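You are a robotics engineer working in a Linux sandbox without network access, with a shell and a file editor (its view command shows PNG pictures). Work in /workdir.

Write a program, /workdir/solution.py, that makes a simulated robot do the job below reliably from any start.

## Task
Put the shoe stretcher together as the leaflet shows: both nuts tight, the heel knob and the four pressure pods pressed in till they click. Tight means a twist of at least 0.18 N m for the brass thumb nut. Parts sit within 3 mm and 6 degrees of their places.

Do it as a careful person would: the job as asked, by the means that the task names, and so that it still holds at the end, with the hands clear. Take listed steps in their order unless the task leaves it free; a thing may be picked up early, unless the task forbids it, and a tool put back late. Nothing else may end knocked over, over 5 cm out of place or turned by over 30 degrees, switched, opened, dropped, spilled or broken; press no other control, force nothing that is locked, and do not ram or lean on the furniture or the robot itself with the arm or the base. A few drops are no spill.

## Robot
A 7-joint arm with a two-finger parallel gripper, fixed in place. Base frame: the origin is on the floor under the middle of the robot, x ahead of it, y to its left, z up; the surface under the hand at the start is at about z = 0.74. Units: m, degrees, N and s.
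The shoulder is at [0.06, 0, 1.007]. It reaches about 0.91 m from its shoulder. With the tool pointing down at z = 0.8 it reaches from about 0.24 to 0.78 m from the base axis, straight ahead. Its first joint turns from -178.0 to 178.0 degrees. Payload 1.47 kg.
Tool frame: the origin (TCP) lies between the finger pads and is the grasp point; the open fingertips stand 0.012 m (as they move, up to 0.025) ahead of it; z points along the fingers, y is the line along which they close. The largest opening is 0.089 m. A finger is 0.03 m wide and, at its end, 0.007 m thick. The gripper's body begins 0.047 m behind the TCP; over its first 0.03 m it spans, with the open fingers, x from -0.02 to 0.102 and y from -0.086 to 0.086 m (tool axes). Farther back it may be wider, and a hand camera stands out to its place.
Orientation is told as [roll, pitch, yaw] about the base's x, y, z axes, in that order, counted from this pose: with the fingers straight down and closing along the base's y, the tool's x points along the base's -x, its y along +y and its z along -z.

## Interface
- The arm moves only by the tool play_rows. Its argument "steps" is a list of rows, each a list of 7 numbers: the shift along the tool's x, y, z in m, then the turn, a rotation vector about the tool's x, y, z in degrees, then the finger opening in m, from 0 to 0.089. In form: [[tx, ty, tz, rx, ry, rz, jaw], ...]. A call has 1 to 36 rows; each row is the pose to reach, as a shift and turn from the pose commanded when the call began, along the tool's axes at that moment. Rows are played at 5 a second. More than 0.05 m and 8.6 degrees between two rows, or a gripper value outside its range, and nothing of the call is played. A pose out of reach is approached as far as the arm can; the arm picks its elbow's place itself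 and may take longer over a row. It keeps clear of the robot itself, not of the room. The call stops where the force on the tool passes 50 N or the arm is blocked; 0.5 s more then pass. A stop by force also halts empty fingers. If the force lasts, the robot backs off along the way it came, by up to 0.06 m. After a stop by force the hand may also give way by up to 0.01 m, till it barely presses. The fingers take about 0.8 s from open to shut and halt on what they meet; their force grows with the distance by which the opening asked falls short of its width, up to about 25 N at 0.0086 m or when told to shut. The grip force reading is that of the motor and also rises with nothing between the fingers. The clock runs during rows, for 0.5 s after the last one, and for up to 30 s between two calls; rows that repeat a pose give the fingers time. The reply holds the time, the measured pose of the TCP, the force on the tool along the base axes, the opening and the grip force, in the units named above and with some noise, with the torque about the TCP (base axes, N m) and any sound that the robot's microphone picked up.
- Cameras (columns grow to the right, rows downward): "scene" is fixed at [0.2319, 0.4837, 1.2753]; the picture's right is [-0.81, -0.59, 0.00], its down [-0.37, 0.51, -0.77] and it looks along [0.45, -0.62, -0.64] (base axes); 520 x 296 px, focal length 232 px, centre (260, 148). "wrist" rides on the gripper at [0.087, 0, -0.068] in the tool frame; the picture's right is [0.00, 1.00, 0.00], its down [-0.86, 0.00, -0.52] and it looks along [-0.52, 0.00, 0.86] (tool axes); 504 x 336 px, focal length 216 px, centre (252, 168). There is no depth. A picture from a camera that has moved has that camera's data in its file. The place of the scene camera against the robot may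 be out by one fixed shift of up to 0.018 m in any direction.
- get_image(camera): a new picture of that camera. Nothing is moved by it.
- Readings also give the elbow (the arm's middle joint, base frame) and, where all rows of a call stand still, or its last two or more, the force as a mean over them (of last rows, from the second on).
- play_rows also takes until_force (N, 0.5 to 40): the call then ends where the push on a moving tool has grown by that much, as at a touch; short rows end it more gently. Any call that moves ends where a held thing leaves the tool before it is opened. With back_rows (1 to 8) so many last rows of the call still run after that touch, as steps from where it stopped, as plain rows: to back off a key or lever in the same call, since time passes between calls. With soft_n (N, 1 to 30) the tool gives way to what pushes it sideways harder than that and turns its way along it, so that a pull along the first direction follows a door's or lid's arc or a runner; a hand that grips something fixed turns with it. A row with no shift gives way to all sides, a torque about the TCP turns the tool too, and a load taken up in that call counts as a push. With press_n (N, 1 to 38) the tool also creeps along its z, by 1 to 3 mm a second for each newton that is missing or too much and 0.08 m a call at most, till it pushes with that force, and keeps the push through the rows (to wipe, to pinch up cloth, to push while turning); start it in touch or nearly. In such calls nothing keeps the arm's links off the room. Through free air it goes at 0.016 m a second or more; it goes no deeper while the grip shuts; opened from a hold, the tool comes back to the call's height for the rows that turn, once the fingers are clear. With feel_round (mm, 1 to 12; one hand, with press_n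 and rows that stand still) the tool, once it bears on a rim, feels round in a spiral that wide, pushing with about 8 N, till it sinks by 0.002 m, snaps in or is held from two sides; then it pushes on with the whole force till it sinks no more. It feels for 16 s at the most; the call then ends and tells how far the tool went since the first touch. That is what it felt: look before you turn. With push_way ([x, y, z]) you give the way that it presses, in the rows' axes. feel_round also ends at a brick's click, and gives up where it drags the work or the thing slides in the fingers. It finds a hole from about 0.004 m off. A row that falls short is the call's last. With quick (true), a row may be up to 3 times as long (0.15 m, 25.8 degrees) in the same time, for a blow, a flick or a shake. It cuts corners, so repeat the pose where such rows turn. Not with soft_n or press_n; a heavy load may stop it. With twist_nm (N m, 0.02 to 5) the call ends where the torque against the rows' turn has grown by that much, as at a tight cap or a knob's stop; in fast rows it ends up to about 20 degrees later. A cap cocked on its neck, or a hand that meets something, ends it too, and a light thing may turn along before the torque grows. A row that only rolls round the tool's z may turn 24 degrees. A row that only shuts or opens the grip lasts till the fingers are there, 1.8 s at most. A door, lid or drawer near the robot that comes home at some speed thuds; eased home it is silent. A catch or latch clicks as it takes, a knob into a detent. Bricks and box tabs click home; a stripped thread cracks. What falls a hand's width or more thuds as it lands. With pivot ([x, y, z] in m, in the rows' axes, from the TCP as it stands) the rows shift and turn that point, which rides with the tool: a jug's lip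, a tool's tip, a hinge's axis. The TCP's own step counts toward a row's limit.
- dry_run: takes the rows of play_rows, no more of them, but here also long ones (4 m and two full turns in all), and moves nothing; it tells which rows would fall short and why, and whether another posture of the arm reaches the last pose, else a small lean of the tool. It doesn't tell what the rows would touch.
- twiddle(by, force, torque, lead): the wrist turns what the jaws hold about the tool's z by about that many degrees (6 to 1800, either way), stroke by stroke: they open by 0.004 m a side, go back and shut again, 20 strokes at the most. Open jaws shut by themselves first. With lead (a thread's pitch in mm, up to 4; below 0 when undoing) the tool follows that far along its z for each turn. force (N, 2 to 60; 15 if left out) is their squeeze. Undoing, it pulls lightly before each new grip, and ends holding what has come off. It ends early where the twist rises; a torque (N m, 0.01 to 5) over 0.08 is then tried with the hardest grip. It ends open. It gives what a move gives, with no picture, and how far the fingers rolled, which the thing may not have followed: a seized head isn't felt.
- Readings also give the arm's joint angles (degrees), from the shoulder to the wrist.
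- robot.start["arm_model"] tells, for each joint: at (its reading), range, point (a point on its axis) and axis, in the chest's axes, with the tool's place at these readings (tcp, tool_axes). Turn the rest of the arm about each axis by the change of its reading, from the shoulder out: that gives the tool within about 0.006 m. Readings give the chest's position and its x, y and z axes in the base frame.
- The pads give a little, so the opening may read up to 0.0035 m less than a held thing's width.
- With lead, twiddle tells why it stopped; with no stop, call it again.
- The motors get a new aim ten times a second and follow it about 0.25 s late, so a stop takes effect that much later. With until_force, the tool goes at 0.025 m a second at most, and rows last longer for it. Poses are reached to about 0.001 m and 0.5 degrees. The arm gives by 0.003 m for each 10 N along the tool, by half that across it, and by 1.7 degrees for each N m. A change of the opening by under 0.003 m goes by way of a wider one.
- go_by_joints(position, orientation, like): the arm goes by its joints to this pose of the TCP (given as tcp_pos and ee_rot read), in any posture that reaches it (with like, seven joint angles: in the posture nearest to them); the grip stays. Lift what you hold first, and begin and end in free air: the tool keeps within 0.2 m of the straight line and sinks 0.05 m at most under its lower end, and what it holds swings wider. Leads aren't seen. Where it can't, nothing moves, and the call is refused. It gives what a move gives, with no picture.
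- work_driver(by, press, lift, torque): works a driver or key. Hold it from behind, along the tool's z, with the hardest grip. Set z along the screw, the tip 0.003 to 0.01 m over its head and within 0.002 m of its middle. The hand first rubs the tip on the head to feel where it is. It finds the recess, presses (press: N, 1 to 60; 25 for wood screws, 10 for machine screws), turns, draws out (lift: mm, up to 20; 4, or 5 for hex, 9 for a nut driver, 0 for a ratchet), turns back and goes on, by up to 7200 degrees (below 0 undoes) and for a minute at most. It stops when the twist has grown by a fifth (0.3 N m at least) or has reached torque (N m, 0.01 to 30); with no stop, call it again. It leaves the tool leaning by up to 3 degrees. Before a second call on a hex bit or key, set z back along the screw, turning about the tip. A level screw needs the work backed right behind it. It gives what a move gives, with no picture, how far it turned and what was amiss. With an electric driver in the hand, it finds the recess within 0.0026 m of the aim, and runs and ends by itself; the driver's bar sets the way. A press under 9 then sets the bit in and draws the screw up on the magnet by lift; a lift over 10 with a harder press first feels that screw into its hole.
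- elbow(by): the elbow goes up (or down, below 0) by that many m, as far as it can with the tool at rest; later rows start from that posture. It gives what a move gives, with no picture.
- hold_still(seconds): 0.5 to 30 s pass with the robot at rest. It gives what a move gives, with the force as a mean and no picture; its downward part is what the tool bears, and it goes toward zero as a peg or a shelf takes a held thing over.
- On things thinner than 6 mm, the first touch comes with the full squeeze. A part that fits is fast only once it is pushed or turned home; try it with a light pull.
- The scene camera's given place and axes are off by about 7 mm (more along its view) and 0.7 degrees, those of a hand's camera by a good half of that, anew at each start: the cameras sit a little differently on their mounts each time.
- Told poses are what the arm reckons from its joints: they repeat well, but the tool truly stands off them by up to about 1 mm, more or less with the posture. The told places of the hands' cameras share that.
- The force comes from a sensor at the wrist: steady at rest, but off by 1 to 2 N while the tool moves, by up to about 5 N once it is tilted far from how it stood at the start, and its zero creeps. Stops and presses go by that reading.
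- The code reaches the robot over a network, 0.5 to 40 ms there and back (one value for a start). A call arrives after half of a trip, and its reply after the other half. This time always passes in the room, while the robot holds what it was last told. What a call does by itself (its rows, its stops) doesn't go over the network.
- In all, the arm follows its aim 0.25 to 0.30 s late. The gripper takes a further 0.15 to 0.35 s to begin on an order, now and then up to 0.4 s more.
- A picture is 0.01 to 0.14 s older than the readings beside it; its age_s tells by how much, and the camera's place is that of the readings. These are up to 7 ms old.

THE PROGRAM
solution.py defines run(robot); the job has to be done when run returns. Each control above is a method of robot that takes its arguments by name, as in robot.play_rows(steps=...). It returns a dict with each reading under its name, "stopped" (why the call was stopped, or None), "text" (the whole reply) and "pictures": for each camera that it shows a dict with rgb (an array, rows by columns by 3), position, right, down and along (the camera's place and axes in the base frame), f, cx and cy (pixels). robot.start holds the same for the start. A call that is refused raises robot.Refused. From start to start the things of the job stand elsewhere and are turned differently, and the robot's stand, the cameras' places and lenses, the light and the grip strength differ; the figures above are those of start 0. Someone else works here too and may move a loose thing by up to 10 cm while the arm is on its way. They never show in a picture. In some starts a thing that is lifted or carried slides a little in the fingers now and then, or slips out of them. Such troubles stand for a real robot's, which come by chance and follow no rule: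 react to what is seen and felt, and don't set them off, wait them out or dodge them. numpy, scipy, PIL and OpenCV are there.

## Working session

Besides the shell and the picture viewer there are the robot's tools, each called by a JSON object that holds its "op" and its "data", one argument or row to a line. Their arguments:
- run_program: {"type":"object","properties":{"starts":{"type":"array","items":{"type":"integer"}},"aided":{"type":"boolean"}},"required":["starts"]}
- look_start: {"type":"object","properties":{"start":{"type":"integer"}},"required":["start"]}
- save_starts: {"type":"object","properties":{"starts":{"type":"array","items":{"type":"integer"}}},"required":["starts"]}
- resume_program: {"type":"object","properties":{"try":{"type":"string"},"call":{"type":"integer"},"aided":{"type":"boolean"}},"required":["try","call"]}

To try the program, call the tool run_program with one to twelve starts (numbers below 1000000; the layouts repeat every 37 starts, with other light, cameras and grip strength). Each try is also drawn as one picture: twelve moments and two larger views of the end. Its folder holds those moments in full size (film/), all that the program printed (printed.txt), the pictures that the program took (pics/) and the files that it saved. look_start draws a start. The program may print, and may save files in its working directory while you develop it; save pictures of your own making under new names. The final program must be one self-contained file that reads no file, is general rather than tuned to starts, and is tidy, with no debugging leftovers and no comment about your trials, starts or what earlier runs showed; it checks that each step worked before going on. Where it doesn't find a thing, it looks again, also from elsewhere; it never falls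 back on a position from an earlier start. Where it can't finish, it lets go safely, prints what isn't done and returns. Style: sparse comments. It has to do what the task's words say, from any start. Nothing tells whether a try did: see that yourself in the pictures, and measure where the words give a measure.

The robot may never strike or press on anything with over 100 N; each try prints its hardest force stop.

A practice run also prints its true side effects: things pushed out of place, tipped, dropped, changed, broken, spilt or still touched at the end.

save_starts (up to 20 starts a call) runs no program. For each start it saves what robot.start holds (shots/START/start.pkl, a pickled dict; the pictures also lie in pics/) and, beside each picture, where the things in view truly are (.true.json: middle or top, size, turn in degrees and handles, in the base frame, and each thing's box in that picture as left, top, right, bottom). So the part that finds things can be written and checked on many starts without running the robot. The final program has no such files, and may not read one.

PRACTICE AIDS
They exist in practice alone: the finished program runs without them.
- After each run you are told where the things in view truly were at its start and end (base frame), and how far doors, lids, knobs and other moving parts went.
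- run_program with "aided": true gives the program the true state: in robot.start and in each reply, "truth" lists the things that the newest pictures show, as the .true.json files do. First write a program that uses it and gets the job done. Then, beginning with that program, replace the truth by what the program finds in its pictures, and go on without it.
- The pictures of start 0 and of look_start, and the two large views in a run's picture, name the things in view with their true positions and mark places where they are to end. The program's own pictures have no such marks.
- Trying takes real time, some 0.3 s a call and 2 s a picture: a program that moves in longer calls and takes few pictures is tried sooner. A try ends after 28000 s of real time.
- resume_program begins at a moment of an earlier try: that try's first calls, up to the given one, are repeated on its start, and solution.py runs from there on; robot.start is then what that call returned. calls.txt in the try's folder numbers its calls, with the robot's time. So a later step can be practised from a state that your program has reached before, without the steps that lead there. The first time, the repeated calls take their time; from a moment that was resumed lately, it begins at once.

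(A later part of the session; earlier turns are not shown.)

```bash
cd /workdir/dev; cat wrap.py x_drop.py build.sh env.sh ed.py lib.py lg.sh g9.py; ls /workdir/runs | tail -30
```

```text
# ======== development wrapper
import pickle as _pk, time as _tm, traceback as _tb
np.set_printoptions(precision=1, suppress=True, linewidth=200)
_L = open('log.txt', 'w'); _S = open('shots.pk', 'wb'); _D = dict(n=0, t=0, depth=0, truth=None, F=None)
_STD = {'stopped','text','time','tcp_pos','ee_rot','force','moment','finger_gap','gripper_force','joint angles','elbow','chest position','chest axes','pictures','truth','arm_model',"joints allow a turn about the tool's z of",'mean force','stops so far'}
def _log(*a): print(f"{_D['t']:6.1f} c{_D.get('c',0)} #{_D['n']}", ' ' * _D['depth'], *a, file=_L, flush=True)
def _pz(T, sh): return f"{apply(T, sh.middle)} yaw {bearing(T[:3,0]):.1f} tilt {between(T[:3,2],UP) if sh is not SPINDLE else 90-between(T[:3,0],UP):.1f}"
def _tr(sh, at):
    c = [t for t in _D['truth'] or [] if 'centre' in t and all(w in t['name'] for w in sh.name.split()) and 'rest' not in t['name'] and 'rack' not in t['name']]
    if not c: return ''
    t = min(c, key=lambda t: norm(np.array(t['centre']) * 1000 - TABLE - at))
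    return f"TRUE d{np.array(t['centre']) * 1000 - TABLE - at} yaw {t['yaw']} tilt {t['tilt']}"
PATIENCE = 2200
_note = Arm.note
def note(self, r):
    if r['time'] > PATIENCE + 400: raise SystemError('watchdog')
    _note(self, r); _D['t'] = r['time']; _D['c'] = _D.get('c', -1) + 1
    _D['el'] = min(_D.get('el', 9), r['elbow'][2])
    x = {k: v for k, v in r.items() if k not in _STD and not k.startswith('stopped in')}
    if r.get('stops so far') != _D.get('ss'): _D['ss'] = x['STOPS'] = r.get('stops so far')
    if r['stopped'] or x: _log('  ~', self.T[:3, 3], f'g{self.gap:.1f}', (r['stopped'] or '').split(';')[0].replace('the force on the tool changed by as much as was asked', 'touch'), x or '')
Arm.note = note
def look(self):
    r = self.robot.get_image(camera='wrist'); _D['truth'] = r.get('truth'); F = _D['F']; _D['c'] += 1
    _pk.dump(dict(pic=r['pictures']['wrist'], T=self.T, gap=self.gap, mount=self.mount, truth=r.get('truth'), c=_D['c'], held=F.held and (F.held.shape.name, F.hold),
                  things=[(t.shape.name, t.T, t.mounted) for t in F.world.things]), _S); _S.flush(); _D['n'] += 1
    return View(r['pictures']['wrist'], self.T, self.gap, self)
Arm.look = look
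def _wrap(cls, name, before=None, after=None):
    f = getattr(cls, name)
    def g(self, *a, **k):
        b = before(self, *a, **k) if before else None
        if isinstance(b, str): _log(name, b)
        t = _tm.process_time(); _D['depth'] += 1
        try: r = f(self, *a, **k)
        except Exception as e:
            if not hasattr(e, 'told'): e.told = 1; _log('!!', name, type(e).__name__, e)
            raise
        finally: _D['depth'] -= 1
        if after: _log(name, '->', after(self, r, b, *a, **k), f'[{_tm.process_time() - t:.1f}s]' * (_tm.process_time() - t > 4))
        return r
    setattr(cls, name, g)
def _sl(T): u = T[2, :3]; return round(np.degrees(np.arctan2(u[0], -u[2]))), round(np.degrees(np.arcsin(u[1])))
def _w(W): return '; '.join(f'{t.shape.name} {t.middle.round()} t{between(t.T[:3,2],UP):.0f} q{t.quality:.2f}' for t in W.things if not t.mounted) + f' PUZ {[(c, p[:2].round().tolist()) for c, p in W.puzzles]}'
def _state(F):
    if _D['c'] > 60: return
    _pk.dump(dict(mount=F.arm.mount, grey=F.arm.grey, things=[(t.shape.name, t.T, t.mounted) for t in F.world.things], puzzles=F.world.puzzles, table=np.packbits(F.world.table), bare=np.packbits(F.world.bare), K=F.kinematics.__dict__), open(f"state{_D['c']}.pk", 'wb'))
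def _d6(A, B): return f"{B[:3,3]-A[:3,3]} {turn_of(B @ inv(A))}"
_wrap(Pilot, 'get_bearings', None, lambda s, r, b: _w(s.world))
_wrap(Fitter, 'bring', lambda s, st, aside=False: (_state(s), 'ASIDE ' * aside + f'======== {st.shape.name}')[1])
_wrap(Fitter, 'sits', lambda s, n: STEPS[n].shape.name)
_wrap(Pilot, 'inspect', None, lambda s, r, b, spot, d=170, a=None: f'{spot.round()} {d} ' + '; '.join(f'{t.shape.name} {t.middle.round()} t{between(t.T[:3,2],UP):.0f} q{t.quality:.2f}' for t in s.world.all(*PARTS) if not t.mounted and norm(t.middle - spot) < .7 * d and (a is None or t.shape.colour == a)) + f' {[(c, p[:2].round().tolist()) for c, p in s.world.puzzles if norm(p - spot) < .7 * d] or ""}')
_wrap(Pilot, 'find', None, lambda s, r, b, *a: f'{_pz(r.T, r.shape)} q{r.quality:.2f} {_tr(r.shape, r.middle)}')
_wrap(Planner, 'plan', None, lambda s, p, b, *a: p and f'w{p.width:.0f} {_sl(p.start @ p.hold)}>{_sl(p.end @ p.hold) if p.end is not None else "ROUGH"} at {apply(inv(p.hold), s.shape.middle)} g{p.gap},{p.end_gap} {"SEAT" if p.seats else "" if p.end is None else "regrasp " + _pz(p.end, s.shape)}')
_wrap(Fitter, 'pick', None, lambda s, r, b, t, p: f'gap {s.width:.1f} off {_d6(inv(p.hold) @ shift(*t.shape.middle), inv(s.hold) @ shift(*t.shape.middle))}')
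_wrap(Fitter, 'measure_hold', lambda s, v: s.hold.copy(), lambda s, r, b, v: f'{r} q{judge(s.held.shape, s.arm.T @ inv(b), [v]).quality:.2f} ' + (f'SLID q{judge(s.held.shape, s.arm.T @ inv(s.hold), [v]).quality:.2f} {_d6(inv(b) @ shift(*s.held.shape.middle), inv(s.hold) @ shift(*s.held.shape.middle))} ' if apart(b, s.hold) > 1e-3 else '') + _tr(s.held.shape, apply(s.arm.T @ inv(s.hold), s.held.shape.middle)))
_wrap(Pilot, 'track_bed', lambda s, v: s.bed.T.copy(), lambda s, r, b, v: f'{r} {(inv(b) @ s.bed.T)[:2, 3]} {turn_of(inv(b) @ s.bed.T)[2]:.2f}')
_wrap(Fitter, 'release', lambda s, g: 'at ' + _pz(inv(s.bed.T) @ s.arm.T @ inv(s.hold) @ shift(*-s.held.shape.middle), s.held.shape) + f' F{s.arm.force}')
_wrap(Fitter, 'misfit', None, lambda s, r, b, t, st: f'{np.array(r)} {_tr(t.shape, t.middle)}')
_wrap(Arm, 'press', None, lambda s, r, b, *a, **k: f'{a} {k} {s.T[:3, 3]} tip {s.T[2, 3] - tip(s.gap):.1f} F{s.force}')
_wrap(Arm, 'raise_elbow', lambda s, lean: f'{s.joints}' if abs(s.joints[2]) > lean else None)
for _n in ('refind_bed', 'sweep', 'recover', 'put_aside', 'tighten'): _wrap(Fitter, _n, lambda s, *a: '')
_init = Pilot.__init__
def init(self, robot): _D['F'] = self; _init(self, robot)
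Pilot.__init__ = init
_run = run
def run(robot):
    try: _run(robot)
    except Exception: _log(_tb.format_exc()); print(_tb.format_exc()[-600:])
    _log('END cpu', round(_tm.process_time())); print('time', _D['t'], 'pics', _D['n'], 'elbow', _D['el'], 'setbacks', open('log.txt').read().count('!!'))

# practice: let go of parts on the way, to exercise the recovery
_dropped = set(); _insert = Fitter.insert; _M = {}
def insert(self, step, plan):
    k = _M['steps'].index(id(step))
    if k not in _dropped:
        _dropped.add(k)
        rng = np.random.default_rng([k, _M['seed']])
        if rng.random() < (0.6 if not _M['nuts'] else step.shape in (NUT, LINK)):
            goal = shift(0, 0, step.entry + 10 - step.slack) @ plan.end @ self.hold
            path = self.route(goal); n = rng.integers(2, len(path) + 1)
            self.go(path[:n], 22)
            if rng.random() < 0.6 or _M['nuts']:
                T = shift(0, 0, 20) @ self.arm.T @ pose(rng.uniform(-30, 30, 3) * [1, 0.2 if step.shape.radius > 60 else 1, 0])
                if self.kinematics.solve(T) is not None: self.go([shift(0, 0, 20) @ self.arm.T, T], 22)
            _log('DROP', step.shape.name, apply(inv(self.bed.T), self.arm.T[:3, 3]))
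            self.arm.grip(min(self.arm.gap + 25, 89)); self.arm.grip(0)
            self.arm.stopped = 'left the tool'; self.check_grip()
    return _insert(self, step, plan)
Fitter.insert = insert
_assemble = Fitter.assemble
def assemble(self):
    _M['seed'] = int(abs(self.arm.mount[0, 3]) * 1000); _M['nuts'] = _M['seed'] % 3 == 0; _M['steps'] = [id(s) for s in STEPS]; _M['keep'] = STEPS[:]
    STEPS[:] = STEPS[:8] if _M['nuts'] else STEPS[:6] + STEPS[8:]
    print('MODE nuts' if _M['nuts'] else 'MODE no nuts')
    while True:
        try: return _assemble(self)
        except Unfinished as e:
            print('GAVE UP', STEPS[len(self.placed)].shape.name, e); _log('GAVE UP', e); del STEPS[len(self.placed)]
Fitter.assemble = assemble
cd /workdir; if [ "$1" = final ]; then cat dev/src/*.py > solution.py; else cat dev/src/*.py dev/wrap.py $@ > solution.py; fi; python -m py_compile solution.py; python -m pyflakes solution.py 2>/dev/null | head
export OMP_NUM_THREADS=1 OPENBLAS_NUM_THREADS=1 PYTHONPATH=$PYTHONPATH:/workdir/dev
cd /workdir
def sub(f, *pairs):
    f = '/workdir/dev/src/' + f.removesuffix('.py') + '.py' if '/' not in f else f
    s = open(f).read()
    for a, b in zip(pairs[::2], pairs[1::2]):
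        assert s.count(a) == 1, (s.count(a), a)
        s = s.replace(a, b)
    open(f, 'w').write(s)
def span(f, a, b, new):
    f = '/workdir/dev/src/' + f.removesuffix('.py') + '.py'
    s = open(f).read(); assert s.count(a) == 1, (s.count(a), a); i = s.index(a); j = s.index(b, i + 1) if b else len(s)
    open(f, 'w').write(s[:i] + new + s[j:])
import glob, pickle, sys, time
sys.path.insert(0, '/workdir/dev')
for _f in sorted(glob.glob('/workdir/dev/src/*.py')): exec(compile(open(_f).read(), _f, 'exec'))
from mont import mont
np.set_printoptions(precision=2, suppress=True, linewidth=200)
NOM = np.eye(4); NOM[:3, :3] = np.array([[0, 1, 0], [-.8553, 0, -.5182], [-.5182, 0, .8553]]).T; NOM[:3, 3] = [87, 0, -68]
_c = np.load('/workdir/dev/c6.npy'); M0 = NOM @ pose(np.degrees(_c[3:6]), _c[:3] * 1000)
class Cam:
    def __init__(s, m): s.mount = m.copy(); s.grey = 120
def load(run): return pickle.load(open(f'/workdir/runs/{run}/shots.pkl', 'rb'))
def mkview(s, cam): return View(s['pic'], tool_pose({'tcp_pos': s['tcp'], 'ee_rot': s['rot']}), s.get('gap', 88.8), cam)
def draw(view, items, centre=None, r=None, size=300, pts=()):
    im = np.clip(view.rgb[..., ::-1] * 120, 0, 255).astype(np.uint8)
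    if centre is None: o = np.zeros(2); sc = size / 504
    else:
        o = np.round(view.project([centre])[0]) - r; sc = size / (2 * r)
        im = cv2.getRectSubPix(im, (2 * r, 2 * r), tuple(o + r - .5))
    im = cv2.resize(im, None, fx=sc, fy=sc, interpolation=cv2.INTER_CUBIC)
    for shape, T in items:
        P = outline(shape, T, view)[0]
        for u in (view.project(P) - o + .5) * sc - .5:
            cv2.circle(im, tuple(np.round(u).astype(int).tolist()), 1 if sc > 2 else 0, (255, 0, 255), -1)
    for u in pts: cv2.circle(im, tuple(np.round((u - o + .5) * sc - .5).astype(int).tolist()), 1, (0, 255, 255), -1)
    return im
NAMES={'stretcher bed':BED,'brass wedge':WEDGE,'screw spindle':SPINDLE,'heel block':HEEL,'hinge link':LINK,'left toe block':LEFT_TOE,'right toe block':RIGHT_TOE,'brass thumb nut':NUT,'blue pressure pod':BLUE,'orange pressure pod':ORANGE,'heel knob':KNOB,'pod rack':RACK,'spindle rest':SPINDLE_REST,'link rest':LINK_REST,'leaflet':LEAFLET}
def truepose(t):
    sh=NAMES[t['name']]; return sh, shift(*np.array(t['centre'])*1000-TABLE)@rz(t['yaw']+(90 if sh in (LINK,LINK_REST,LEAFLET) else 0))@shift(*-sh.middle)
def things(run): return [t for t in pickle.load(open(f'/workdir/runs/{run}/things.pkl','rb')) if t['name'] in NAMES]
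BYNAME={s.name:s for s in SHAPES+[LEAFLET]}
def shots(run):
    f=open(glob.glob(f'/workdir/runs/{run}/shots.pk')[0],'rb'); out=[]
    while True:
        try: out.append(pickle.load(f))
        except EOFError: return out
def vw(s): return View(s['pic'],s['T'],s['gap'],Cam(s['mount']))
def world_of(s,run=None):
    W=World()
    for n,T,m in s['things']:
        t=Thing(BYNAME[n],T); t.mounted=m; W.things.append(t)
    if run:
        st=pickle.load(open(sorted(glob.glob(f'/workdir/runs/{run}/state*.pk'))[0],'rb')); n=W.table.size
        W.table=np.unpackbits(st['table'])[:n].reshape(W.table.shape)>0; W.bare=np.unpackbits(st['bare'])[:n].reshape(W.table.shape)>0
        W.K=Kinematics.__new__(Kinematics); W.K.__dict__=st['K']
    return W
_shots=shots
def shots(run):
    S=_shots(run); M=pickle.load(open('/workdir/dev/mounts.pk','rb')).get(run)
    if M is not None:
        for s in S: s['mount']=M
    return S
import re
def marks(run,pat):
    "shot counts at log lines matching pat, with the step's name"
    out=[];st=None
    for l in open(f'/workdir/runs/{run}/log.txt'):
        if '========' in l: st=l.split('======== ')[1].strip()
        m=re.search(r'#(\d+)',l)
        if m and re.search(pat,l): out.append((int(m.group(1)),st,l))
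    return out
def runs(p): return [r.split('/')[-1] for r in sorted(glob.glob('/workdir/runs/'+p))]
TN={v.name:k for k,v in NAMES.items()}
def truth(s,name,at=None):
    c=[t for t in s['truth'] if t['name']==TN[name] and 'centre' in t]
    for t in c: t['p']=np.array(t['centre'])*1000-TABLE
    return min(c,key=lambda t:0 if at is None else norm(t['p']-at),default=None)
# lg.sh run from to : brief log
sed -n "$2,$3p" /workdir/runs/$1/log.txt | grep -v "track_bed -> True\|  sits \|    misfit\| recover \|fingers rolled\|measure_hold -> True q[0-9.]* TRUE" | sed 's/  */ /g; s/\[ /[/g; s/ \]/]/g' | cut -c1-${4:-150}
# replay inspections
exec(open('/workdir/dev/lib.py').read())
names=sys.argv[1].split(','); n0=bad=0
for r in sum((runs(p) for p in sys.argv[2:]),[]):
    S=shots(r)
    for n,st,l in marks(r,'find ->'):
        if not any(x in st for x in names): continue
        sh=BYNAME[st]; spot=np.array([float(x) for x in l.split('[')[1].split(']')[0].split()])
        V=[vw(s) for s in S[n-3:n]]; W=world_of(S[n-3],r); W.move(W.things,shift(0,0,-W.all(BED)[0].bottom))
        W.scan(V,spot,.7*sh.sight,sh.colour,colours=[sh.colour]); t=truth(S[n-1],st,spot) or truth(S[n-2],st,spot)
        f=min(W.loose(sh),key=lambda x:norm(x.middle-spot),default=None); n0+=1
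        if t is None: continue
        if f is None or norm(f.middle-t['p'])>1.8 or (sh is not SPINDLE and min(abs(between((f.T@w)[:3,2],UP)-t['tilt']) for w in sh.twins)>8):
            bad+=1; print(r,n,st,t['tilt'],f and (f.middle-t['p'],between(f.T[:3,2],UP).round(),f.quality.round(2)))
print(n0,bad)
015_start15
015_start16
015_start17
015_start18
015_start19
015_start5
015_start6
015_start7
015_start9
016_start9
017_start14
017_start15
017_start17
017_start37
017_start38
017_start39
017_start40
017_start41
018_start38
018_start42
018_start43
018_start44
018_start45
018_start46
018_start47
018_start48
018_start49
018_start50
018_start51
018_start52
```

```bash
cd /workdir; ls runs/018_start44 runs/017_start40 | head -40; cat runs/017_start40/printed.txt; grep -n "raise_elbow\|!!" runs/018_start44/log.txt | cut -c1-170 | head -40; cat dev/h2.py dev/h3.py dev/show.py
```

```text
runs/017_start40:
calls.txt
film
film.png
log.txt
pics
printed.txt
shots.pk
solution.py
state28.pk

runs/018_start44:
calls.txt
film
film.png
log.txt
pics
printed.txt
shots.pk
solution.py
state28.pk
Not done: spindle, heel block, left toe block, right toe block, link, thumb nut, thumb nut, heel knob, blue pod, blue pod, orange pod, orange pod. It stopped because there is no way to grip it.
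time 366.4 pics 97 elbow 1.1819 setbacks 2
4:  42.4 c28 #14     raise_elbow [   6.4   10.8   50.2  125.1  -11.3   48.5 -122.2]
9:  69.6 c37 #18    !! pick Setback it is no longer where it was
56: 464.1 c180 #74     raise_elbow [ 148.1  -40.  -113.7  114.5  -45.1   56.7   41. ]
58: 469.1 c183 #75     raise_elbow [ 167.5  -45.1 -116.6  105.4  -46.7   60.2   53.2]
62: 473.6 c186 #76     raise_elbow [ 151.   -27.5 -112.3  126.9  -35.6   47.8   45.3]
64: 498.1 c189 #77     raise_elbow [ 152.7  -37.  -123.7  109.5  -37.8   54.4   30.6]
66: 503.4 c192 #78     raise_elbow [ 167.4  -45.2 -120.7  101.1  -44.6   61.    46.7]
69: 508.2 c195 #79     raise_elbow [ 149.6  -29.8 -115.6  122.9  -36.2   49.3   39.4]
71: 542.1 c198 #80     raise_elbow [ 158.2  -39.  -123.2  107.2  -39.5   55.9   36.2]
73: 547.8 c201 #81     raise_elbow [ 172.1  -50.5 -117.6   96.4  -49.3   64.8   52.2]
77: 552.8 c204 #82     raise_elbow [ 153.3  -38.4 -111.2  118.5  -44.9   55.    49.7]
80: 573.1 c206 #82     raise_elbow [175.3 -69.3 -90.4 123.8 -87.7  73.  104.4]
83: 576.5 c208 #82     raise_elbow [ 175.3  -64.2  -89.4  138.1 -101.9   69.   123.5]
86: 579.2 c210 #82     !! inspect Setback the arm did not get there
87: 579.2 c210 #82     raise_elbow [ 175.1  -57.9  -89.9  139.5 -101.1   69.   128.6]
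90: 583.4 c212 #82     raise_elbow [ 175.   -81.8  -88.9  132.3 -127.6  101.3  104.6]
93: 587.6 c214 #82     raise_elbow [ 175.3  -78.8  -89.   132.8 -125.2  113.7   85.5]
96: 591.7 c216 #82     !! inspect Setback the arm did not get there
98: 591.7 c216 #82     raise_elbow [ 175.2  -68.4  -88.9  131.2 -112.5  111.9   79.8]
100: 597.9 c219 #83     raise_elbow [  88.3  -93.9  -55.5  127.1 -101.4   97.5   49.1]
101: 602.9 c222 #84     raise_elbow [ 89.9 -41.3 -68.3 128.4 -65.   44.6  43.9]
116: 868.7 c309 #127    !! find Unfinished it is not to be found
154:1036.4 c402 #155   !! bring Dislodged 0
171:1110.4 c443 #169    !! pick Setback it slipped out of the fingers
182:1157.4 c470 #177    !! pick Setback it is stuck
189:1189.4 c486 #182    !! pick Setback it slipped out of the fingers
196:1219.7 c507 #191      !! refind_bed TypeError <lambda>() takes 2 positional arguments but 3 were given
exec(open('/workdir/dev/lib.py').read())
import os
def case(run,idx=-1):
    f=f'/workdir/dev/case_{run}_{idx}.pk'
    if not os.path.exists(f):
        S=shots(run); n,name,l=marks(run,'find ->')[idx]
        p=np.array([float(x) for x in re.search(r'\[(.*?)\]',l).group(1).split()])
        W=world_of(S[n-1],run); sh=BYNAME[name]
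        W.scan([vw(s) for s in S[n-3:n]],p,0.7*sh.sight,sh.colour)
        pickle.dump((dict(things=[(t.shape.name,t.T,t.mounted) for t in W.things]),name,p),open(f,'wb'))
    s,name,p=pickle.load(open(f,'rb')); W=world_of(s,run); sh=BYNAME[name]
    thing=min(W.loose(sh),key=lambda t:norm(t.middle-p))
    k=sum(t.mounted for t in W.things)-1
    return W,thing,shift(0,0,STEPS[k].slack)@W.all(BED)[0].T@STEPS[k].seat
def _sl(T): u = T[2, :3]; return round(np.degrees(np.arctan2(u[0], -u[2]))), round(np.degrees(np.arcsin(u[1])))
if __name__=='__main__':
  for st in (14,17,39,40,41):
    W,thing,seat=case(f'017_start{st}')
    P=Planner(W,W.K,thing,seat); print(st,thing.shape.name,thing.middle,'spots',len(W.free_spots(thing)))
    print(' ends min',[float(round((P.ends[e]+P.costs).min(),1)) for e in range(len(P.ends))])
    for r,h in enumerate(P.next_holds):
        e=P.ends[:,h].argmin(); print('  rest',r,'w',P.widths[h],_sl(thing.shape.rests[r]@P.poses[h]),'-> end',e, _sl(thing.shape.rests[e-1]@P.poses[h]) if e else '')
    for T in alike(thing.shape,thing.T)[:6]:
        u=P.usable(T); idx=np.flatnonzero(np.isfinite(u))
        print('  usable',len(idx),'with ends',[int(np.isfinite(u+P.ends[e]).sum()) for e in range(len(P.ends))],'open',sum(bool(P.opening(T,h)) for h in idx[::max(1,len(idx)//50)]))
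__name__='x'
exec(open('/workdir/dev/h2.py').read())
def show(p,sh): return f'w{p.width:.0f} {_sl(p.start @ p.hold)}>{_sl(p.end @ p.hold) if p.end is not None else "ROUGH"} at {apply(inv(p.hold), sh.middle)} g{p.gap},{p.end_gap} {"SEAT" if p.seats else ""}'+('' if p.end is None else f' {apply(p.end,sh.middle).round()} tilt {between(p.end[:3,2],UP):.0f}')
def chain(W,thing,seat,verbose=True):
    for k in range(8):
        t=time.time()
        try: p=Planner(W,W.K,thing,seat).plan([],False)
        except Setback as e: print('   FAIL',e); return -1
        if verbose: print('   ',show(p,thing.shape),f'{time.time()-t:.1f}s')
        if p.seats: return k
        thing.T=p.end if p.end is not None else shift(*W.free_spots(thing)[0])@thing.shape.laid(thing.T)
    print('   LOOP'); return -2
if sys.argv[0].endswith('h3.py'):
  for st in (14,17,39,40,41):
    W,thing,seat=case(f'017_start{st}'); print(st,thing.shape.name); chain(W,thing,seat)
  W,thing,seat=case('017_start37',-1); thing.T=thing.T@about(NUT.middle,ry(180)); print(thing.middle); chain(W,thing,seat)
  W,thing,seat=case('017_start37',-1); thing.T=shift(*W.free_spots(thing)[0])@NUT.laid(ry(180)); print(thing.middle); chain(W,thing,seat)
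"""show.py run n n n ... [zX] : montage of shots (0-based), with the model; z = zoom on picture part"""
exec(open('/workdir/dev/lib.py').read())
S=shots(sys.argv[1]); ims=[]; plain='plain' in sys.argv
for a in sys.argv[2:]:
    if a=='plain': continue
    n,*c=a.split('@'); s=S[int(n)]; v=vw(s)
    it=[] if plain else [(BYNAME[k],T) for k,T,m in s['things']]+([(BYNAME[s['held'][0]],s['T']@inv(s['held'][1]))] if s['held'] else [])
    if c:
        p=[float(x) for x in c[0].split(',')] if c[0]!='h' else [*apply(s['T'],UP*20),60]
        im=draw(v,it,np.array(p[:3]),int(p[3]) if len(p)>3 else 50,336)
    else: im=draw(v,it,size=504)
    ims.append(cv2.putText(im,n,(4,14),0,.5,(0,255,255)))
cv2.imwrite('/workdir/pics/m.png',mont(ims,min(len(ims),3 if ims[0].shape[1]>400 else 4)))
```

```bash
cd /workdir; sed -n 44,64p runs/018_start44/log.txt | cut -c1-200; grep -h "raise_elbow" runs/01[5-8]_*/log.txt | awk '{print}' | wc -l; for r in runs/01[5-8]_*; do echo $r $(grep -c raise_elbow $r/log.txt); done | tr '\n' ' '; sed -n 168,182p runs/018_start44/calls.txt | cut -c1-200
```

```text
 261.6 c126 #47   sits spindle
 270.8 c130 #49     track_bed -> True [ 0.  -0.8] 0.04 
 270.8 c130 #49    misfit -> [ 0.9 -0. ] TRUE d[-0.3  0.   0. ] yaw -49.0 tilt 11 
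 282.7 c136 #52     track_bed -> True [-0.1  1. ] 0.09 
 282.7 c136 #52    inspect -> [509. 301.  14.] 170  [('wood', [511.0, 298.0])] [21.3s]
 321.6 c142 #55     track_bed -> True [ 0.1 -0.1] -0.10 
 321.6 c142 #55    inspect -> [509. 301.  14.] 320 link [524. 280.  14.] t0 q0.85; thumb nut [650. 306.   5.] t0 q0.86; heel knob [581. 227.  11.] t0 q0.77; blue pod [344. 171.  10.] t0 q0.89; blue po
 333.3 c148 #58     track_bed -> True [-0.1 -0.5] -0.02 
 333.3 c148 #58    inspect -> [511. 298.  14.] 170  [('wood', [511.0, 298.0])] [23.9s]
 372.4 c154 #61    inspect -> [ 35. 547.  18.] 170 right toe block [ 35. 548.  18.] t0 q0.82  
 389.8 c160 #64    inspect -> [194. 668.  18.] 170 left toe block [195. 668.  18.] t0 q0.76  
 389.8 c160 #64    sweep 
 464.1 c180 #74     raise_elbow [ 148.1  -40.  -113.7  114.5  -45.1   56.7   41. ]
 466.2 c181 #74        ~ [518.  231.2  87.9] g88.8  {'out of reach, approached as far as the arm can': 'row 1'}
 469.1 c183 #75     raise_elbow [ 167.5  -45.1 -116.6  105.4  -46.7   60.2   53.2]
 470.7 c184 #75        ~ [480.2 354.4  88. ] g88.8  {'out of reach, approached as far as the arm can': 'row 1'}
 473.6 c186 #76     track_bed -> True [0.  0.2] 0.21 
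 473.6 c186 #76    inspect -> [502. 295.  14.] 170  [('wood', [541.0, 267.0]), ('wood', [514.0, 297.0])] [7.6s]
 473.6 c186 #76     raise_elbow [ 151.   -27.5 -112.3  126.9  -35.6   47.8   45.3]
 495.6 c187 #76        ~ [434.2 273.5  87.4] g88.8  {'out of reach, approached as far as the arm can': 'row 1'}
 498.1 c189 #77     raise_elbow [ 152.7  -37.  -123.7  109.5  -37.8   54.4   30.6]
104
runs/015_start1 1 runs/015_start13 1 runs/015_start14 0 runs/015_start15 0 runs/015_start16 2 runs/015_start17 0 runs/015_start18 5 runs/015_start19 2 runs/015_start5 1 runs/015_start6 0 runs/015_start7 1 runs/015_start9 2 runs/016_start9 runs/017_start14 5 runs/017_start15 2 runs/017_start17 2 runs/017_start37 4 runs/017_start38 2 runs/017_start39 0 runs/017_start40 2 runs/017_start41 0 runs/018_start38 1 runs/018_start42 2 runs/018_start43 12 runs/018_start44 18 runs/018_start45 5 runs/018_start46 9 runs/018_start47 1 runs/018_start48 4 runs/018_start49 14 runs/018_start50 0 runs/018_start51 5 runs/018_start52 1 168 417.2 s get_image
169 420.4 s play_rows
170 420.9 s get_image
171 424.1 s play_rows
172 424.4 s get_image
173 426.9 s play_rows
174 427.1 s get_image
175 430.0 s play_rows
176 430.3 s get_image
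177 433.1 s play_rows
178 433.6 s get_image
179 464.1 s play_rows
180 464.6 s get_image
181 466.2 s elbow
182 469.1 s play_rowsgrep: runs/016_start9/log.txt: No such file or directory
```

```bash
cd /workdir; . dev/env.sh; cp -r dev/src dev/src_018; (time python dev/g9.py pod,knob,nut,toe,heel,wedge '018_*') > /tmp/g9_before.txt 2>&1 &
cd /workdir; for r in 47 48 49 50; do echo == $r; grep -n "====\|plan ->\|!!\|DROP\|find ->" runs/018_start$r/log.txt | awk '/toe block/{p=1} /== link/{p=0} p' | sed 's/  */ /g' | cut -c1-150; done
```

```text
== 47
64: 393.4 c175 #58 bring ======== left toe block
66: 404.3 c181 #61 find -> [530.2 153. 18. ] yaw -52.4 tilt 0.0 q0.74 TRUE d[-0.2 0. 0. ] yaw -53.0 tilt 0 [26.1s]
67: 404.3 c181 #61 plan -> w40 (0, 0)>(0, 0) at [12.5 -0.5 21.9] g53,53 SEAT 
69: 453.0 c189 #63 DROP left toe block [-123. 63.8 113.5]
86: 505.6 c218 #75 find -> [549.7 -79.4 32. ] yaw -91.6 tilt 0.0 q0.83 TRUE d[0.3 0.4 1. ] yaw -92.0 tilt 0 
87: 505.6 c218 #75 plan -> w34 (0, 0)>ROUGH at [72.7 -8. 34.4] g42,42 
91: 541.9 c228 #77 !! put_aside Setback it slipped out of the fingers
107: 590.6 c255 #89 find -> [605.3 12.4 18. ] yaw -95.6 tilt 180.0 q0.77 TRUE d[ 0.7 0.6 -0. ] yaw -96.0 tilt 180 
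108: 590.6 c255 #89 plan -> w40 (-35, 0)>(55, 0) at [ 9.7 0.5 17.4] g53,53 regrasp [410. 350. 72.5] yaw 150.0 tilt 90.0 
114: 637.4 c275 #95 find -> [411.1 351. 72.5] yaw 150.0 tilt 90.0 q0.79 TRUE d[-0.1 1. -0.5] yaw 178.0 tilt 90 
115: 637.4 c275 #95 plan -> w40 (65, 0)>(-25, 0) at [13.8 -0.5 22.5] g53,53 SEAT 
140: 748.0 c327 #112 find -> [408.3 350.5 18. ] yaw -18.2 tilt 0.0 q0.85 TRUE d[-0.3 -0.5 0. ] yaw -18.0 tilt 0 
141: 748.0 c327 #112 plan -> w40 (0, 0)>(0, 0) at [12.5 -0.5 21.9] g53,53 SEAT 
148: 797.3 c349 #117 bring ======== right toe block
150: 805.5 c355 #120 find -> [393. 102.4 18. ] yaw -58.8 tilt 0.0 q0.82 TRUE d[1. 0.6 0. ] yaw -59.0 tilt 0 
151: 805.5 c355 #120 plan -> w40 (0, 0)>(0, 0) at [12.5 0.5 21.9] g53,44 SEAT 
== 48
40: 243.5 c115 #38 bring ======== left toe block
42: 251.1 c121 #41 find -> [137.8 593.2 18. ] yaw -33.1 tilt 0.0 q0.77 TRUE d[-0.8 -1.2 0. ] yaw -33.0 tilt 0 
43: 251.1 c121 #41 plan -> w40 (0, 0)>(0, 0) at [-12.5 0.5 21.9] g53,53 SEAT 
54: 307.9 c146 #46 bring ======== right toe block
56: 321.0 c152 #49 find -> [ 34.4 587.1 18. ] yaw -46.5 tilt 0.0 q0.82 TRUE d[ 0.6 -0.1 0. ] yaw -47.0 tilt 0 
57: 321.0 c152 #49 plan -> w40 (0, 0)>(0, 0) at [-12.5 -0.5 21.9] g53,44 SEAT 
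59: 358.6 c163 #51 DROP right toe block [-12.6 -22. 145.3]
75: 450.4 c198 #66 !! bring Dislodged 1
76: 450.4 c198 #66 bring ASIDE ======== right toe block
86: 548.0 c235 #84 find -> [348.5 407. 50.1] yaw -35.8 tilt 46.2 q0.61 TRUE d[0.5 0. 1.9] yaw -36.0 tilt 45 [42.2s]
87: 548.0 c235 #84 plan -> w26 (0, 0)>ROUGH at [-69.3 10.8 36.1] g38,38 
91: 595.7 c245 #86 !! put_aside Setback it slipped out of the fingers
119: 865.4 c334 #128 find -> [358.1 446.3 53.9] yaw -87.0 tilt 25.4 q0.79 TRUE d[-0.1 -0.3 1.1] yaw -87.0 tilt 25 [151.1s]
120: 865.4 c334 #128 plan -> w40 (-16, 20)>(0, 0) at [-12.5 -0.5 20.4] g44,53 regrasp [260. 680. 18.] yaw -30.0 tilt 0.0 
125: 930.6 c353 #134 find -> [261.2 679.4 18. ] yaw -30.4 tilt 0.0 q0.82 TRUE d[-0.2 -0.4 0. ] yaw -30.0 tilt 0 
126: 930.6 c353 #134 bring ASIDE ======== left toe block
129: 941.0 c359 #137 find -> [439.1 369.2 32.2] yaw -49.9 tilt 0.0 q0.80 TRUE d[-1.1 -0.2 0.8] yaw -50.0 tilt 0 [5.4s]
130: 941.0 c359 #137 plan -> w37 (0, 0)>ROUGH at [-4.1 3.2 35.2] g49,49 
136: 977.6 c376 #143 find -> [680.1 -10. 18. ] yaw -95.1 tilt 0.0 q0.79 TRUE d[-1.1 0. 0. ] yaw -95.0 tilt 0 
137: 977.6 c376 #143 bring ASIDE ======== heel block
140: 990.4 c382 #146 find -> [296.1 492.7 37.2] yaw -49.9 tilt 0.0 q0.89 TRUE d[-0.1 -0.7 -0.2] yaw -50.0 tilt 0 
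141: 990.4 c382 #146 plan -> w54 (0, 0)>(0, 0) at [8.4 0. 5.5] g67,67 regrasp [290. 290. 22.5] yaw -120.0 tilt 0.0 
146:1025.2 c402 #152 find -> [290. 290.2 22.5] yaw -120.0 tilt 0.0 q0.77 TRUE d[-1. -0.2 0.5] yaw -120.0 tilt 0 
147:1025.2 c402 #152 bring ======== spindle
150:1035.6 c408 #155 find -> [323.4 461.8 33. ] yaw -49.9 tilt 0.0 q0.72 TRUE d[-1.4 -0.8 0. ] yaw -50.0 tilt 11 
156:1047.3 c416 #159 bring ======== heel block
158:1055.1 c422 #162 find -> [289.9 289.9 22.5] yaw -120.2 tilt 0.0 q0.78 TRUE d[-0.9 0.1 0.5] yaw -120.0 tilt 0 
159:1055.1 c422 #162 plan -> w54 (0, 0)>(0, 0) at [8.4 0. 5.5] g67,67 SEAT 
170:1097.2 c445 #167 bring ======== left toe block
172:1107.8 c451 #170 find -> [680. -9.9 18. ] yaw -95.3 tilt 0.0 q0.78 TRUE d[-1. -0.1 0. ] yaw -95.0 tilt 0 
173:1107.8 c451 #170 plan -> w40 (0, 0)>(0, 0) at [-12.5 0.5 21.9] g53,53 SEAT 
180:1152.2 c473 #175 bring ======== right toe block
182:1160.5 c479 #178 find -> [261.1 679.1 18. ] yaw -30.4 tilt 0.0 q0.75 TRUE d[-0.1 -0.1 0. ] yaw -30.0 tilt 0 
183:1160.5 c479 #178 plan -> w40 (0, 0)>(0, 0) at [-12.5 -0.5 21.9] g53,44 SEAT 
== 49
114: 702.6 c297 #92 bring ======== left toe block
116: 711.0 c303 #95 find -> [208.1 518.5 18. ] yaw -56.7 tilt 0.0 q0.77 TRUE d[-0.1 -0.5 0. ] yaw -57.0 tilt 0 
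117: 711.0 c303 #95 plan -> w40 (0, 0)>(0, 0) at [-12.5 0.5 21.9] g53,53 SEAT 
119: 736.2 c313 #97 DROP left toe block [-98.2 24.4 126.1]
134: 788.1 c342 #109 find -> [456.6 461.3 18. ] yaw -62.7 tilt 180.0 q0.72 TRUE d[ 0.4 0.7 -0. ] yaw -63.0 tilt 180 [23.7s]
135: 788.1 c342 #109 plan -> w40 (0, 0)>(0, 0) at [-14.5 -0.5 16.9] g44,53 regrasp [260. 680. 18.] yaw -30.0 tilt 180.0 
140: 849.2 c362 #115 find -> [260.5 679.8 18. ] yaw -30.1 tilt 180.0 q0.77 TRUE d[-0.5 0.2 -0. ] yaw -30.0 tilt 180 
141: 849.2 c362 #115 plan -> w40 (-35, 0)>(55, 0) at [ 7.7 0.5 14.4] g53,53 regrasp [ 20. 650. 72.5] yaw 180.0 tilt 90.0 
148: 924.6 c394 #127 find -> [ 21.3 651. 72.5] yaw -177.2 tilt 90.0 q0.64 TRUE d[-0.3 0. -0.5] yaw -148.0 tilt 90 [35.2s]
149: 924.6 c394 #127 plan -> w40 (65, 0)>(-25, 0) at [13.8 -0.5 22.5] g53,53 SEAT 
181:1094.7 c460 #144 find -> [542.5 370. 20.5] yaw -51.0 tilt 90.0 q0.78 TRUE d[ 0.5 0. -0.5] yaw -51.0 tilt 90 
182:1094.7 c460 #144 plan -> w36 (55, 0)>(-35, 0) at [ 2.2 0. 18.1] g49,49 regrasp [230. 710. 72.5] yaw 120.0 tilt 90.0 
188:1139.9 c480 #150 find -> [230.8 711.3 72.5] yaw 120.4 tilt 90.0 q0.68 TRUE d[ 0.2 0.7 -0.5] yaw 154.0 tilt 90 [24.9s]
189:1139.9 c480 #150 plan -> w40 (65, 0)>(-25, 0) at [13.8 -0.5 22.5] g53,53 SEAT 
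202:1233.8 c506 #155 bring ======== right toe block
204:1243.1 c512 #158 find -> [149. 452.4 18. ] yaw -53.9 tilt 0.0 q0.86 TRUE d[ 1. -0.4 0. ] yaw -54.0 tilt 0 
205:1243.1 c512 #158 plan -> w40 (0, 0)>(0, 0) at [-12.5 -0.5 21.9] g53,44 SEAT 
225:1312.8 c553 #174 find -> [181.1 479.1 20.5] yaw -57.7 tilt 90.0 q0.74 TRUE d[-0.1 -0.1 -0.5] yaw -58.0 tilt 90 [20.3s]
226:1312.8 c553 #174 plan -> w36 (55, 0)>(-35, 0) at [ 2.2 0. 18.1] g49,49 regrasp [ 20. 650. 72.5] yaw 60.0 tilt 90.0 
227:1343.7 c555 #175 !! pick Setback it is no longer where it was
231:1361.6 c568 #181 find -> [ 98.8 524. 20.5] yaw -61.8 tilt 90.0 q0.74 TRUE d[-0.8 0. -0.5] yaw -62.0 tilt 90 [22.2s]
232:1361.6 c568 #181 plan -> w36 (55, 0)>(-35, 0) at [ 2.2 0. 18.1] g49,49 regrasp [ 20. 650. 72.5] yaw 60.0 tilt 90.0 
251:1455.5 c609 #197 find -> [ 36.8 535.9 20.5] yaw -57.7 tilt 90.0 q0.65 TRUE d[ 0.2 0.1 -0.5] yaw -58.0 tilt 90 [21.0s]
252:1455.5 c609 #197 plan -> w36 (55, 0)>(-35, 0) at [ 2.2 0. 18.1] g49,49 regrasp [ 20. 650. 72.5] yaw 60.0 tilt 90.0 
257:1516.8 c629 #203 find -> [ 18.9 651. 72.5] yaw 58.8 tilt 90.0 q0.85 TRUE d[ 1.1 0. -0.5] yaw -98.0 tilt 90 
258:1516.8 c629 #203 plan -> w40 (65, 0)>(-25, 0) at [13.8 0.5 22.5] g53,44 SEAT 
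270:1581.4 c653 #207 !! put_aside Setback it slipped out of the fingers
296:1706.7 c708 #233 !! inspect Setback there is no place to look from
302:1733.1 c722 #239 find -> [446. 448.8 31.3] yaw 61.9 tilt 90.0 q0.51 TRUE d[ -5. -10.8 6.7] yaw -118.0 tilt 90 [76.9s]
303:1733.1 c722 #239 plan -> w36 (-25, 0)>(65, 0) at [ 7.6 0. 11.6] g49,49 regrasp [230. 710. 72.5] yaw 30.0 tilt 90.0 
304:1757.7 c724 #240 !! pick Setback it is no longer where it was
321:1978.7 c792 #273 !! inspect Setback there is no place to look from
327:2050.0 c817 #285 find -> [440.4 438.5 37.6] yaw -117.9 tilt 90.6 q0.78 TRUE d[ 0.6 -0.5 0.4] yaw -118.0 tilt 90 [164.7s]
328:2050.0 c817 #285 plan -> w36 (-20, 1)>(55, 0) at [ 5.9 0. 11.9] g49,49 regrasp [230. 710. 72.5] yaw 30.0 tilt 90.0 
349:2119.9 c858 #301 find -> [305.9 711.2 20.5] yaw 34.9 tilt 90.0 q0.74 TRUE d[ 0.1 -0.2 -0.5] yaw 35.0 tilt 90 [16.6s]
350:2119.9 c858 #301 plan -> w36 (10, 0)>(10, 0) at [11.8 0. 16.3] g49,49 regrasp [ 50. 680. 20.5] yaw -30.0 tilt 90.0 
355:2167.0 c878 #307 find -> [ 49.9 680. 20.5] yaw -30.5 tilt 90.0 q0.77 TRUE d[ 0.1 -0. -0.5] yaw -30.0 tilt 90 
356:2167.0 c878 #307 plan -> w36 (55, 0)>(-35, 0) at [ 2.2 0. 18.1] g49,49 regrasp [ 50. 680. 72.5] yaw 60.0 tilt 90.0 
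361:2201.5 c892 #310 !! bring Unfinished it takes too long
== 50
36: 244.0 c113 #38 bring ======== left toe block
38: 252.8 c119 #41 find -> [501.2 347. 18. ] yaw -89.2 tilt 0.0 q0.71 TRUE d[-0.2 -0. 0. ] yaw -90.0 tilt 0 [28.1s]
39: 252.8 c119 #41 plan -> w40 (0, 0)>(0, 0) at [-12.5 0.5 21.9] g53,53 SEAT 
50: 348.9 c144 #46 bring ======== right toe block
52: 362.5 c150 #49 find -> [334.5 335.9 18. ] yaw -72.2 tilt 0.0 q0.81 TRUE d[ 0.5 -0.9 0. ] yaw -72.0 tilt 0 
53: 362.5 c150 #49 plan -> w40 (0, 0)>(0, 0) at [-12.5 -0.5 21.9] g53,44 SEAT 
```

```bash
cd /workdir; for r in runs/01[578]_*; do awk '/========/{n=$0; sub(/.*======== /,"",n); f=1} /plan ->/{if(f){s=$0; sub(/.*plan -> /,"",s); sub(/ at \[.*\] g/," g",s); print n, s; f=0}}' $r/log.txt; done | cut -c1-70| sed 's/\[.*//' | sort | uniq -c; sed -n 115,139p runs/018_start47/log.txt | cut -c1-170
```

```text
      1 blue pod w21 (-15, 0)>(75, 0) g34,34 regrasp 
      1 blue pod w21 (-5, 0)>(53, 0) g34,34 regrasp 
     25 blue pod w21 (0, 0)>(0, 0) g34,34 SEAT 
     22 heel block w54 (0, 0)>(0, 0) g67,67 SEAT 
      1 heel block w54 (0, 0)>(0, 0) g67,67 regrasp 
      2 heel block w54 (10, 0)>(10, 0) g67,67 SEAT 
      1 heel block w54 (35, 0)>(35, 0) g67,67 regrasp 
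      1 heel block w54 (5, 0)>(5, 0) g67,67 SEAT 
      1 heel knob w20 (-30, 0)>(60, 0) g33,33 regrasp 
     13 heel knob w20 (0, 0)>(0, 0) g33,33 SEAT 
      1 heel knob w20 (10, 0)>(10, 0) g33,33 SEAT 
      1 heel knob w20 (5, 0)>(5, 0) g33,33 SEAT 
      1 left toe block w37 (0, 0)>ROUGH g49,49  
     26 left toe block w40 (0, 0)>(0, 0) g53,53 SEAT 
      1 link w24 (-10, -2)>(-10, 0) g37,37 SEAT 
      6 link w24 (-5, 0)>(-5, 0) g37,37 SEAT 
      1 link w24 (-5, 1)>(-5, 0) g37,37 SEAT 
      1 link w24 (0, -1)>(0, 0) g37,37 SEAT 
      1 link w24 (0, 0)>(0, 0) g28,37 SEAT 
      6 link w24 (0, 0)>(0, 0) g37,37 SEAT 
      1 link w24 (0, 0)>(0, 0) g37,37 regrasp 
      1 link w24 (10, 0)>(10, 0) g37,37 SEAT 
      1 link w24 (15, -1)>(15, 0) g37,37 SEAT 
      1 link w24 (15, 0)>(15, 0) g37,37 SEAT 
      1 link w24 (5, 0)>(5, 0) g32,37 SEAT 
      3 link w24 (5, 0)>(5, 0) g37,37 SEAT 
      1 orange pod w16 (-10, 0)>(55, 0) g29,29 regrasp 
      1 orange pod w16 (-15, 0)>(75, 0) g29,29 regrasp 
     19 orange pod w16 (0, 0)>(0, 0) g29,29 SEAT 
      1 orange pod w16 (0, 0)>(0, 0) g29,29 regrasp 
      1 orange pod w16 (15, 0)>(15, 0) g29,29 SEAT 
      1 orange pod w16 (5, 0)>(5, 0) g29,29 SEAT 
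      1 right toe block w26 (0, 0)>ROUGH g38,38  
      1 right toe block w36 (30, 0)>ROUGH g40,40  
     12 right toe block w40 (0, 0)>(0, 0) g53,44 SEAT 
     13 right toe block w40 (0, 0)>(0, 0) g53,53 SEAT 
      1 spindle w8 (0, 0)>(0, 0) g21,12 SEAT 
      2 spindle w8 (0, 0)>(0, 0) g21,16 SEAT 
     23 spindle w8 (0, 0)>(0, 0) g21,21 SEAT 
     31 thumb nut w26 (0, 0)>(0, 0) g39,39 SEAT 
      1 thumb nut w26 (30, 0)>(30, 0) g39,39 regrasp 
      1 thumb nut w26 (35, 0)>(35, 0) g30,39 regrasp 
      3 thumb nut w26 (5, 0)>(5, 0) g39,39 SEAT 
     23 wedge w16 (0, 0)>(0, 0) g29,29 SEAT 
      1 wedge w16 (0, 2)>(0, 0) g29,29 SEAT 
      2 wedge w16 (10, 0)>(10, 0) g29,29 SEAT 
      1 wedge w16 (15, 0)>(15, 0) g29,29 SEAT 
 637.4 c275 #95   plan -> w40 (65, 0)>(-25, 0) at [13.8 -0.5 22.5] g53,53 SEAT 
 659.6 c284 #97   pick -> gap 38.5 off [-0.  -0.7  0.5] [ 0.1 -0.1  0. ] 
 667.7 c286 #98   measure_hold -> True q0.70 TRUE d[0.1 0.4 0.4] yaw -93.0 tilt 0 
 667.7 c286 #98   track_bed -> True [-3.9  0.5] 0.04 
 675.5 c291 #98     ~ [ 520.8 -261.8  115.6] g38.5 stopped in row 5: touch 
 677.0 c292 #98     ~ [ 520.6 -262.4  114. ] g38.5 stopped in row 4: touch 
 681.9 c293 #98      ~ [ 521.  -265.8   93.3] g38.5 stopped in row 5: it sank and bears again, or is held from two sides {'the tool went since the first touch': [0.0003, 
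 681.9 c293 #98   press -> (8,) {'feel_round': 3} [ 521.  -265.8   93.3] tip 69.3 F[-0.3 -1.5  3.3] 
 687.2 c297 #99   measure_hold -> False q0.08 TRUE d[ 0.1  3.2 -3.8] yaw -93.0 tilt 28 
 687.2 c297 #99   recover 
 689.4 c298 #99    put_aside 
 697.2 c300 #100     measure_hold -> True q0.06 SLID q0.27 [0.2 0.  2.1] [ -0.  -10.7  -0. ] TRUE d[-1.9  0.2 -0.7] yaw -18.0 tilt 18 
 700.9 c301 #100       ~ [403.  350.8  50.8] g38.0 stopped in row 10: touch 
 700.9 c301 #100     release at [-536.3 -175.2    4.7] yaw 74.6 tilt 0.3 F[-0.4  0.2 -0.9]
 712.1 c309 #103   inspect -> [410. 349.   0.] 260 left toe block [408. 350.  18.] t0 q0.90  
 712.1 c309 #103   sits wedge
 723.1 c313 #105     track_bed -> True [ 2.8 -0.1] 0.12 
 723.1 c313 #105    misfit -> [ 0.3 -0.9] TRUE d[0.4 0.1 0.4] yaw -93.0 tilt 0 
 723.1 c313 #105   sits spindle
 728.7 c317 #107     track_bed -> True [ 0.1 -0.8] -0.14 
 728.7 c317 #107    misfit -> [ 1.7 -0.9] TRUE d[ 0.6 -0.9  0.9] yaw -93.0 tilt 11 
 728.7 c317 #107   sits heel block
 736.2 c321 #109     track_bed -> True [-0.2  0.8] 0.16 
 736.2 c321 #109    misfit -> [ 0.9 -0.7] TRUE d[-0.   0.3  0.2] yaw -93.0 tilt 0 
 748.0 c327 #112    inspect -> [408. 350.  18.] 170 left toe block [408. 350.  18.] t0 q0.85  
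```

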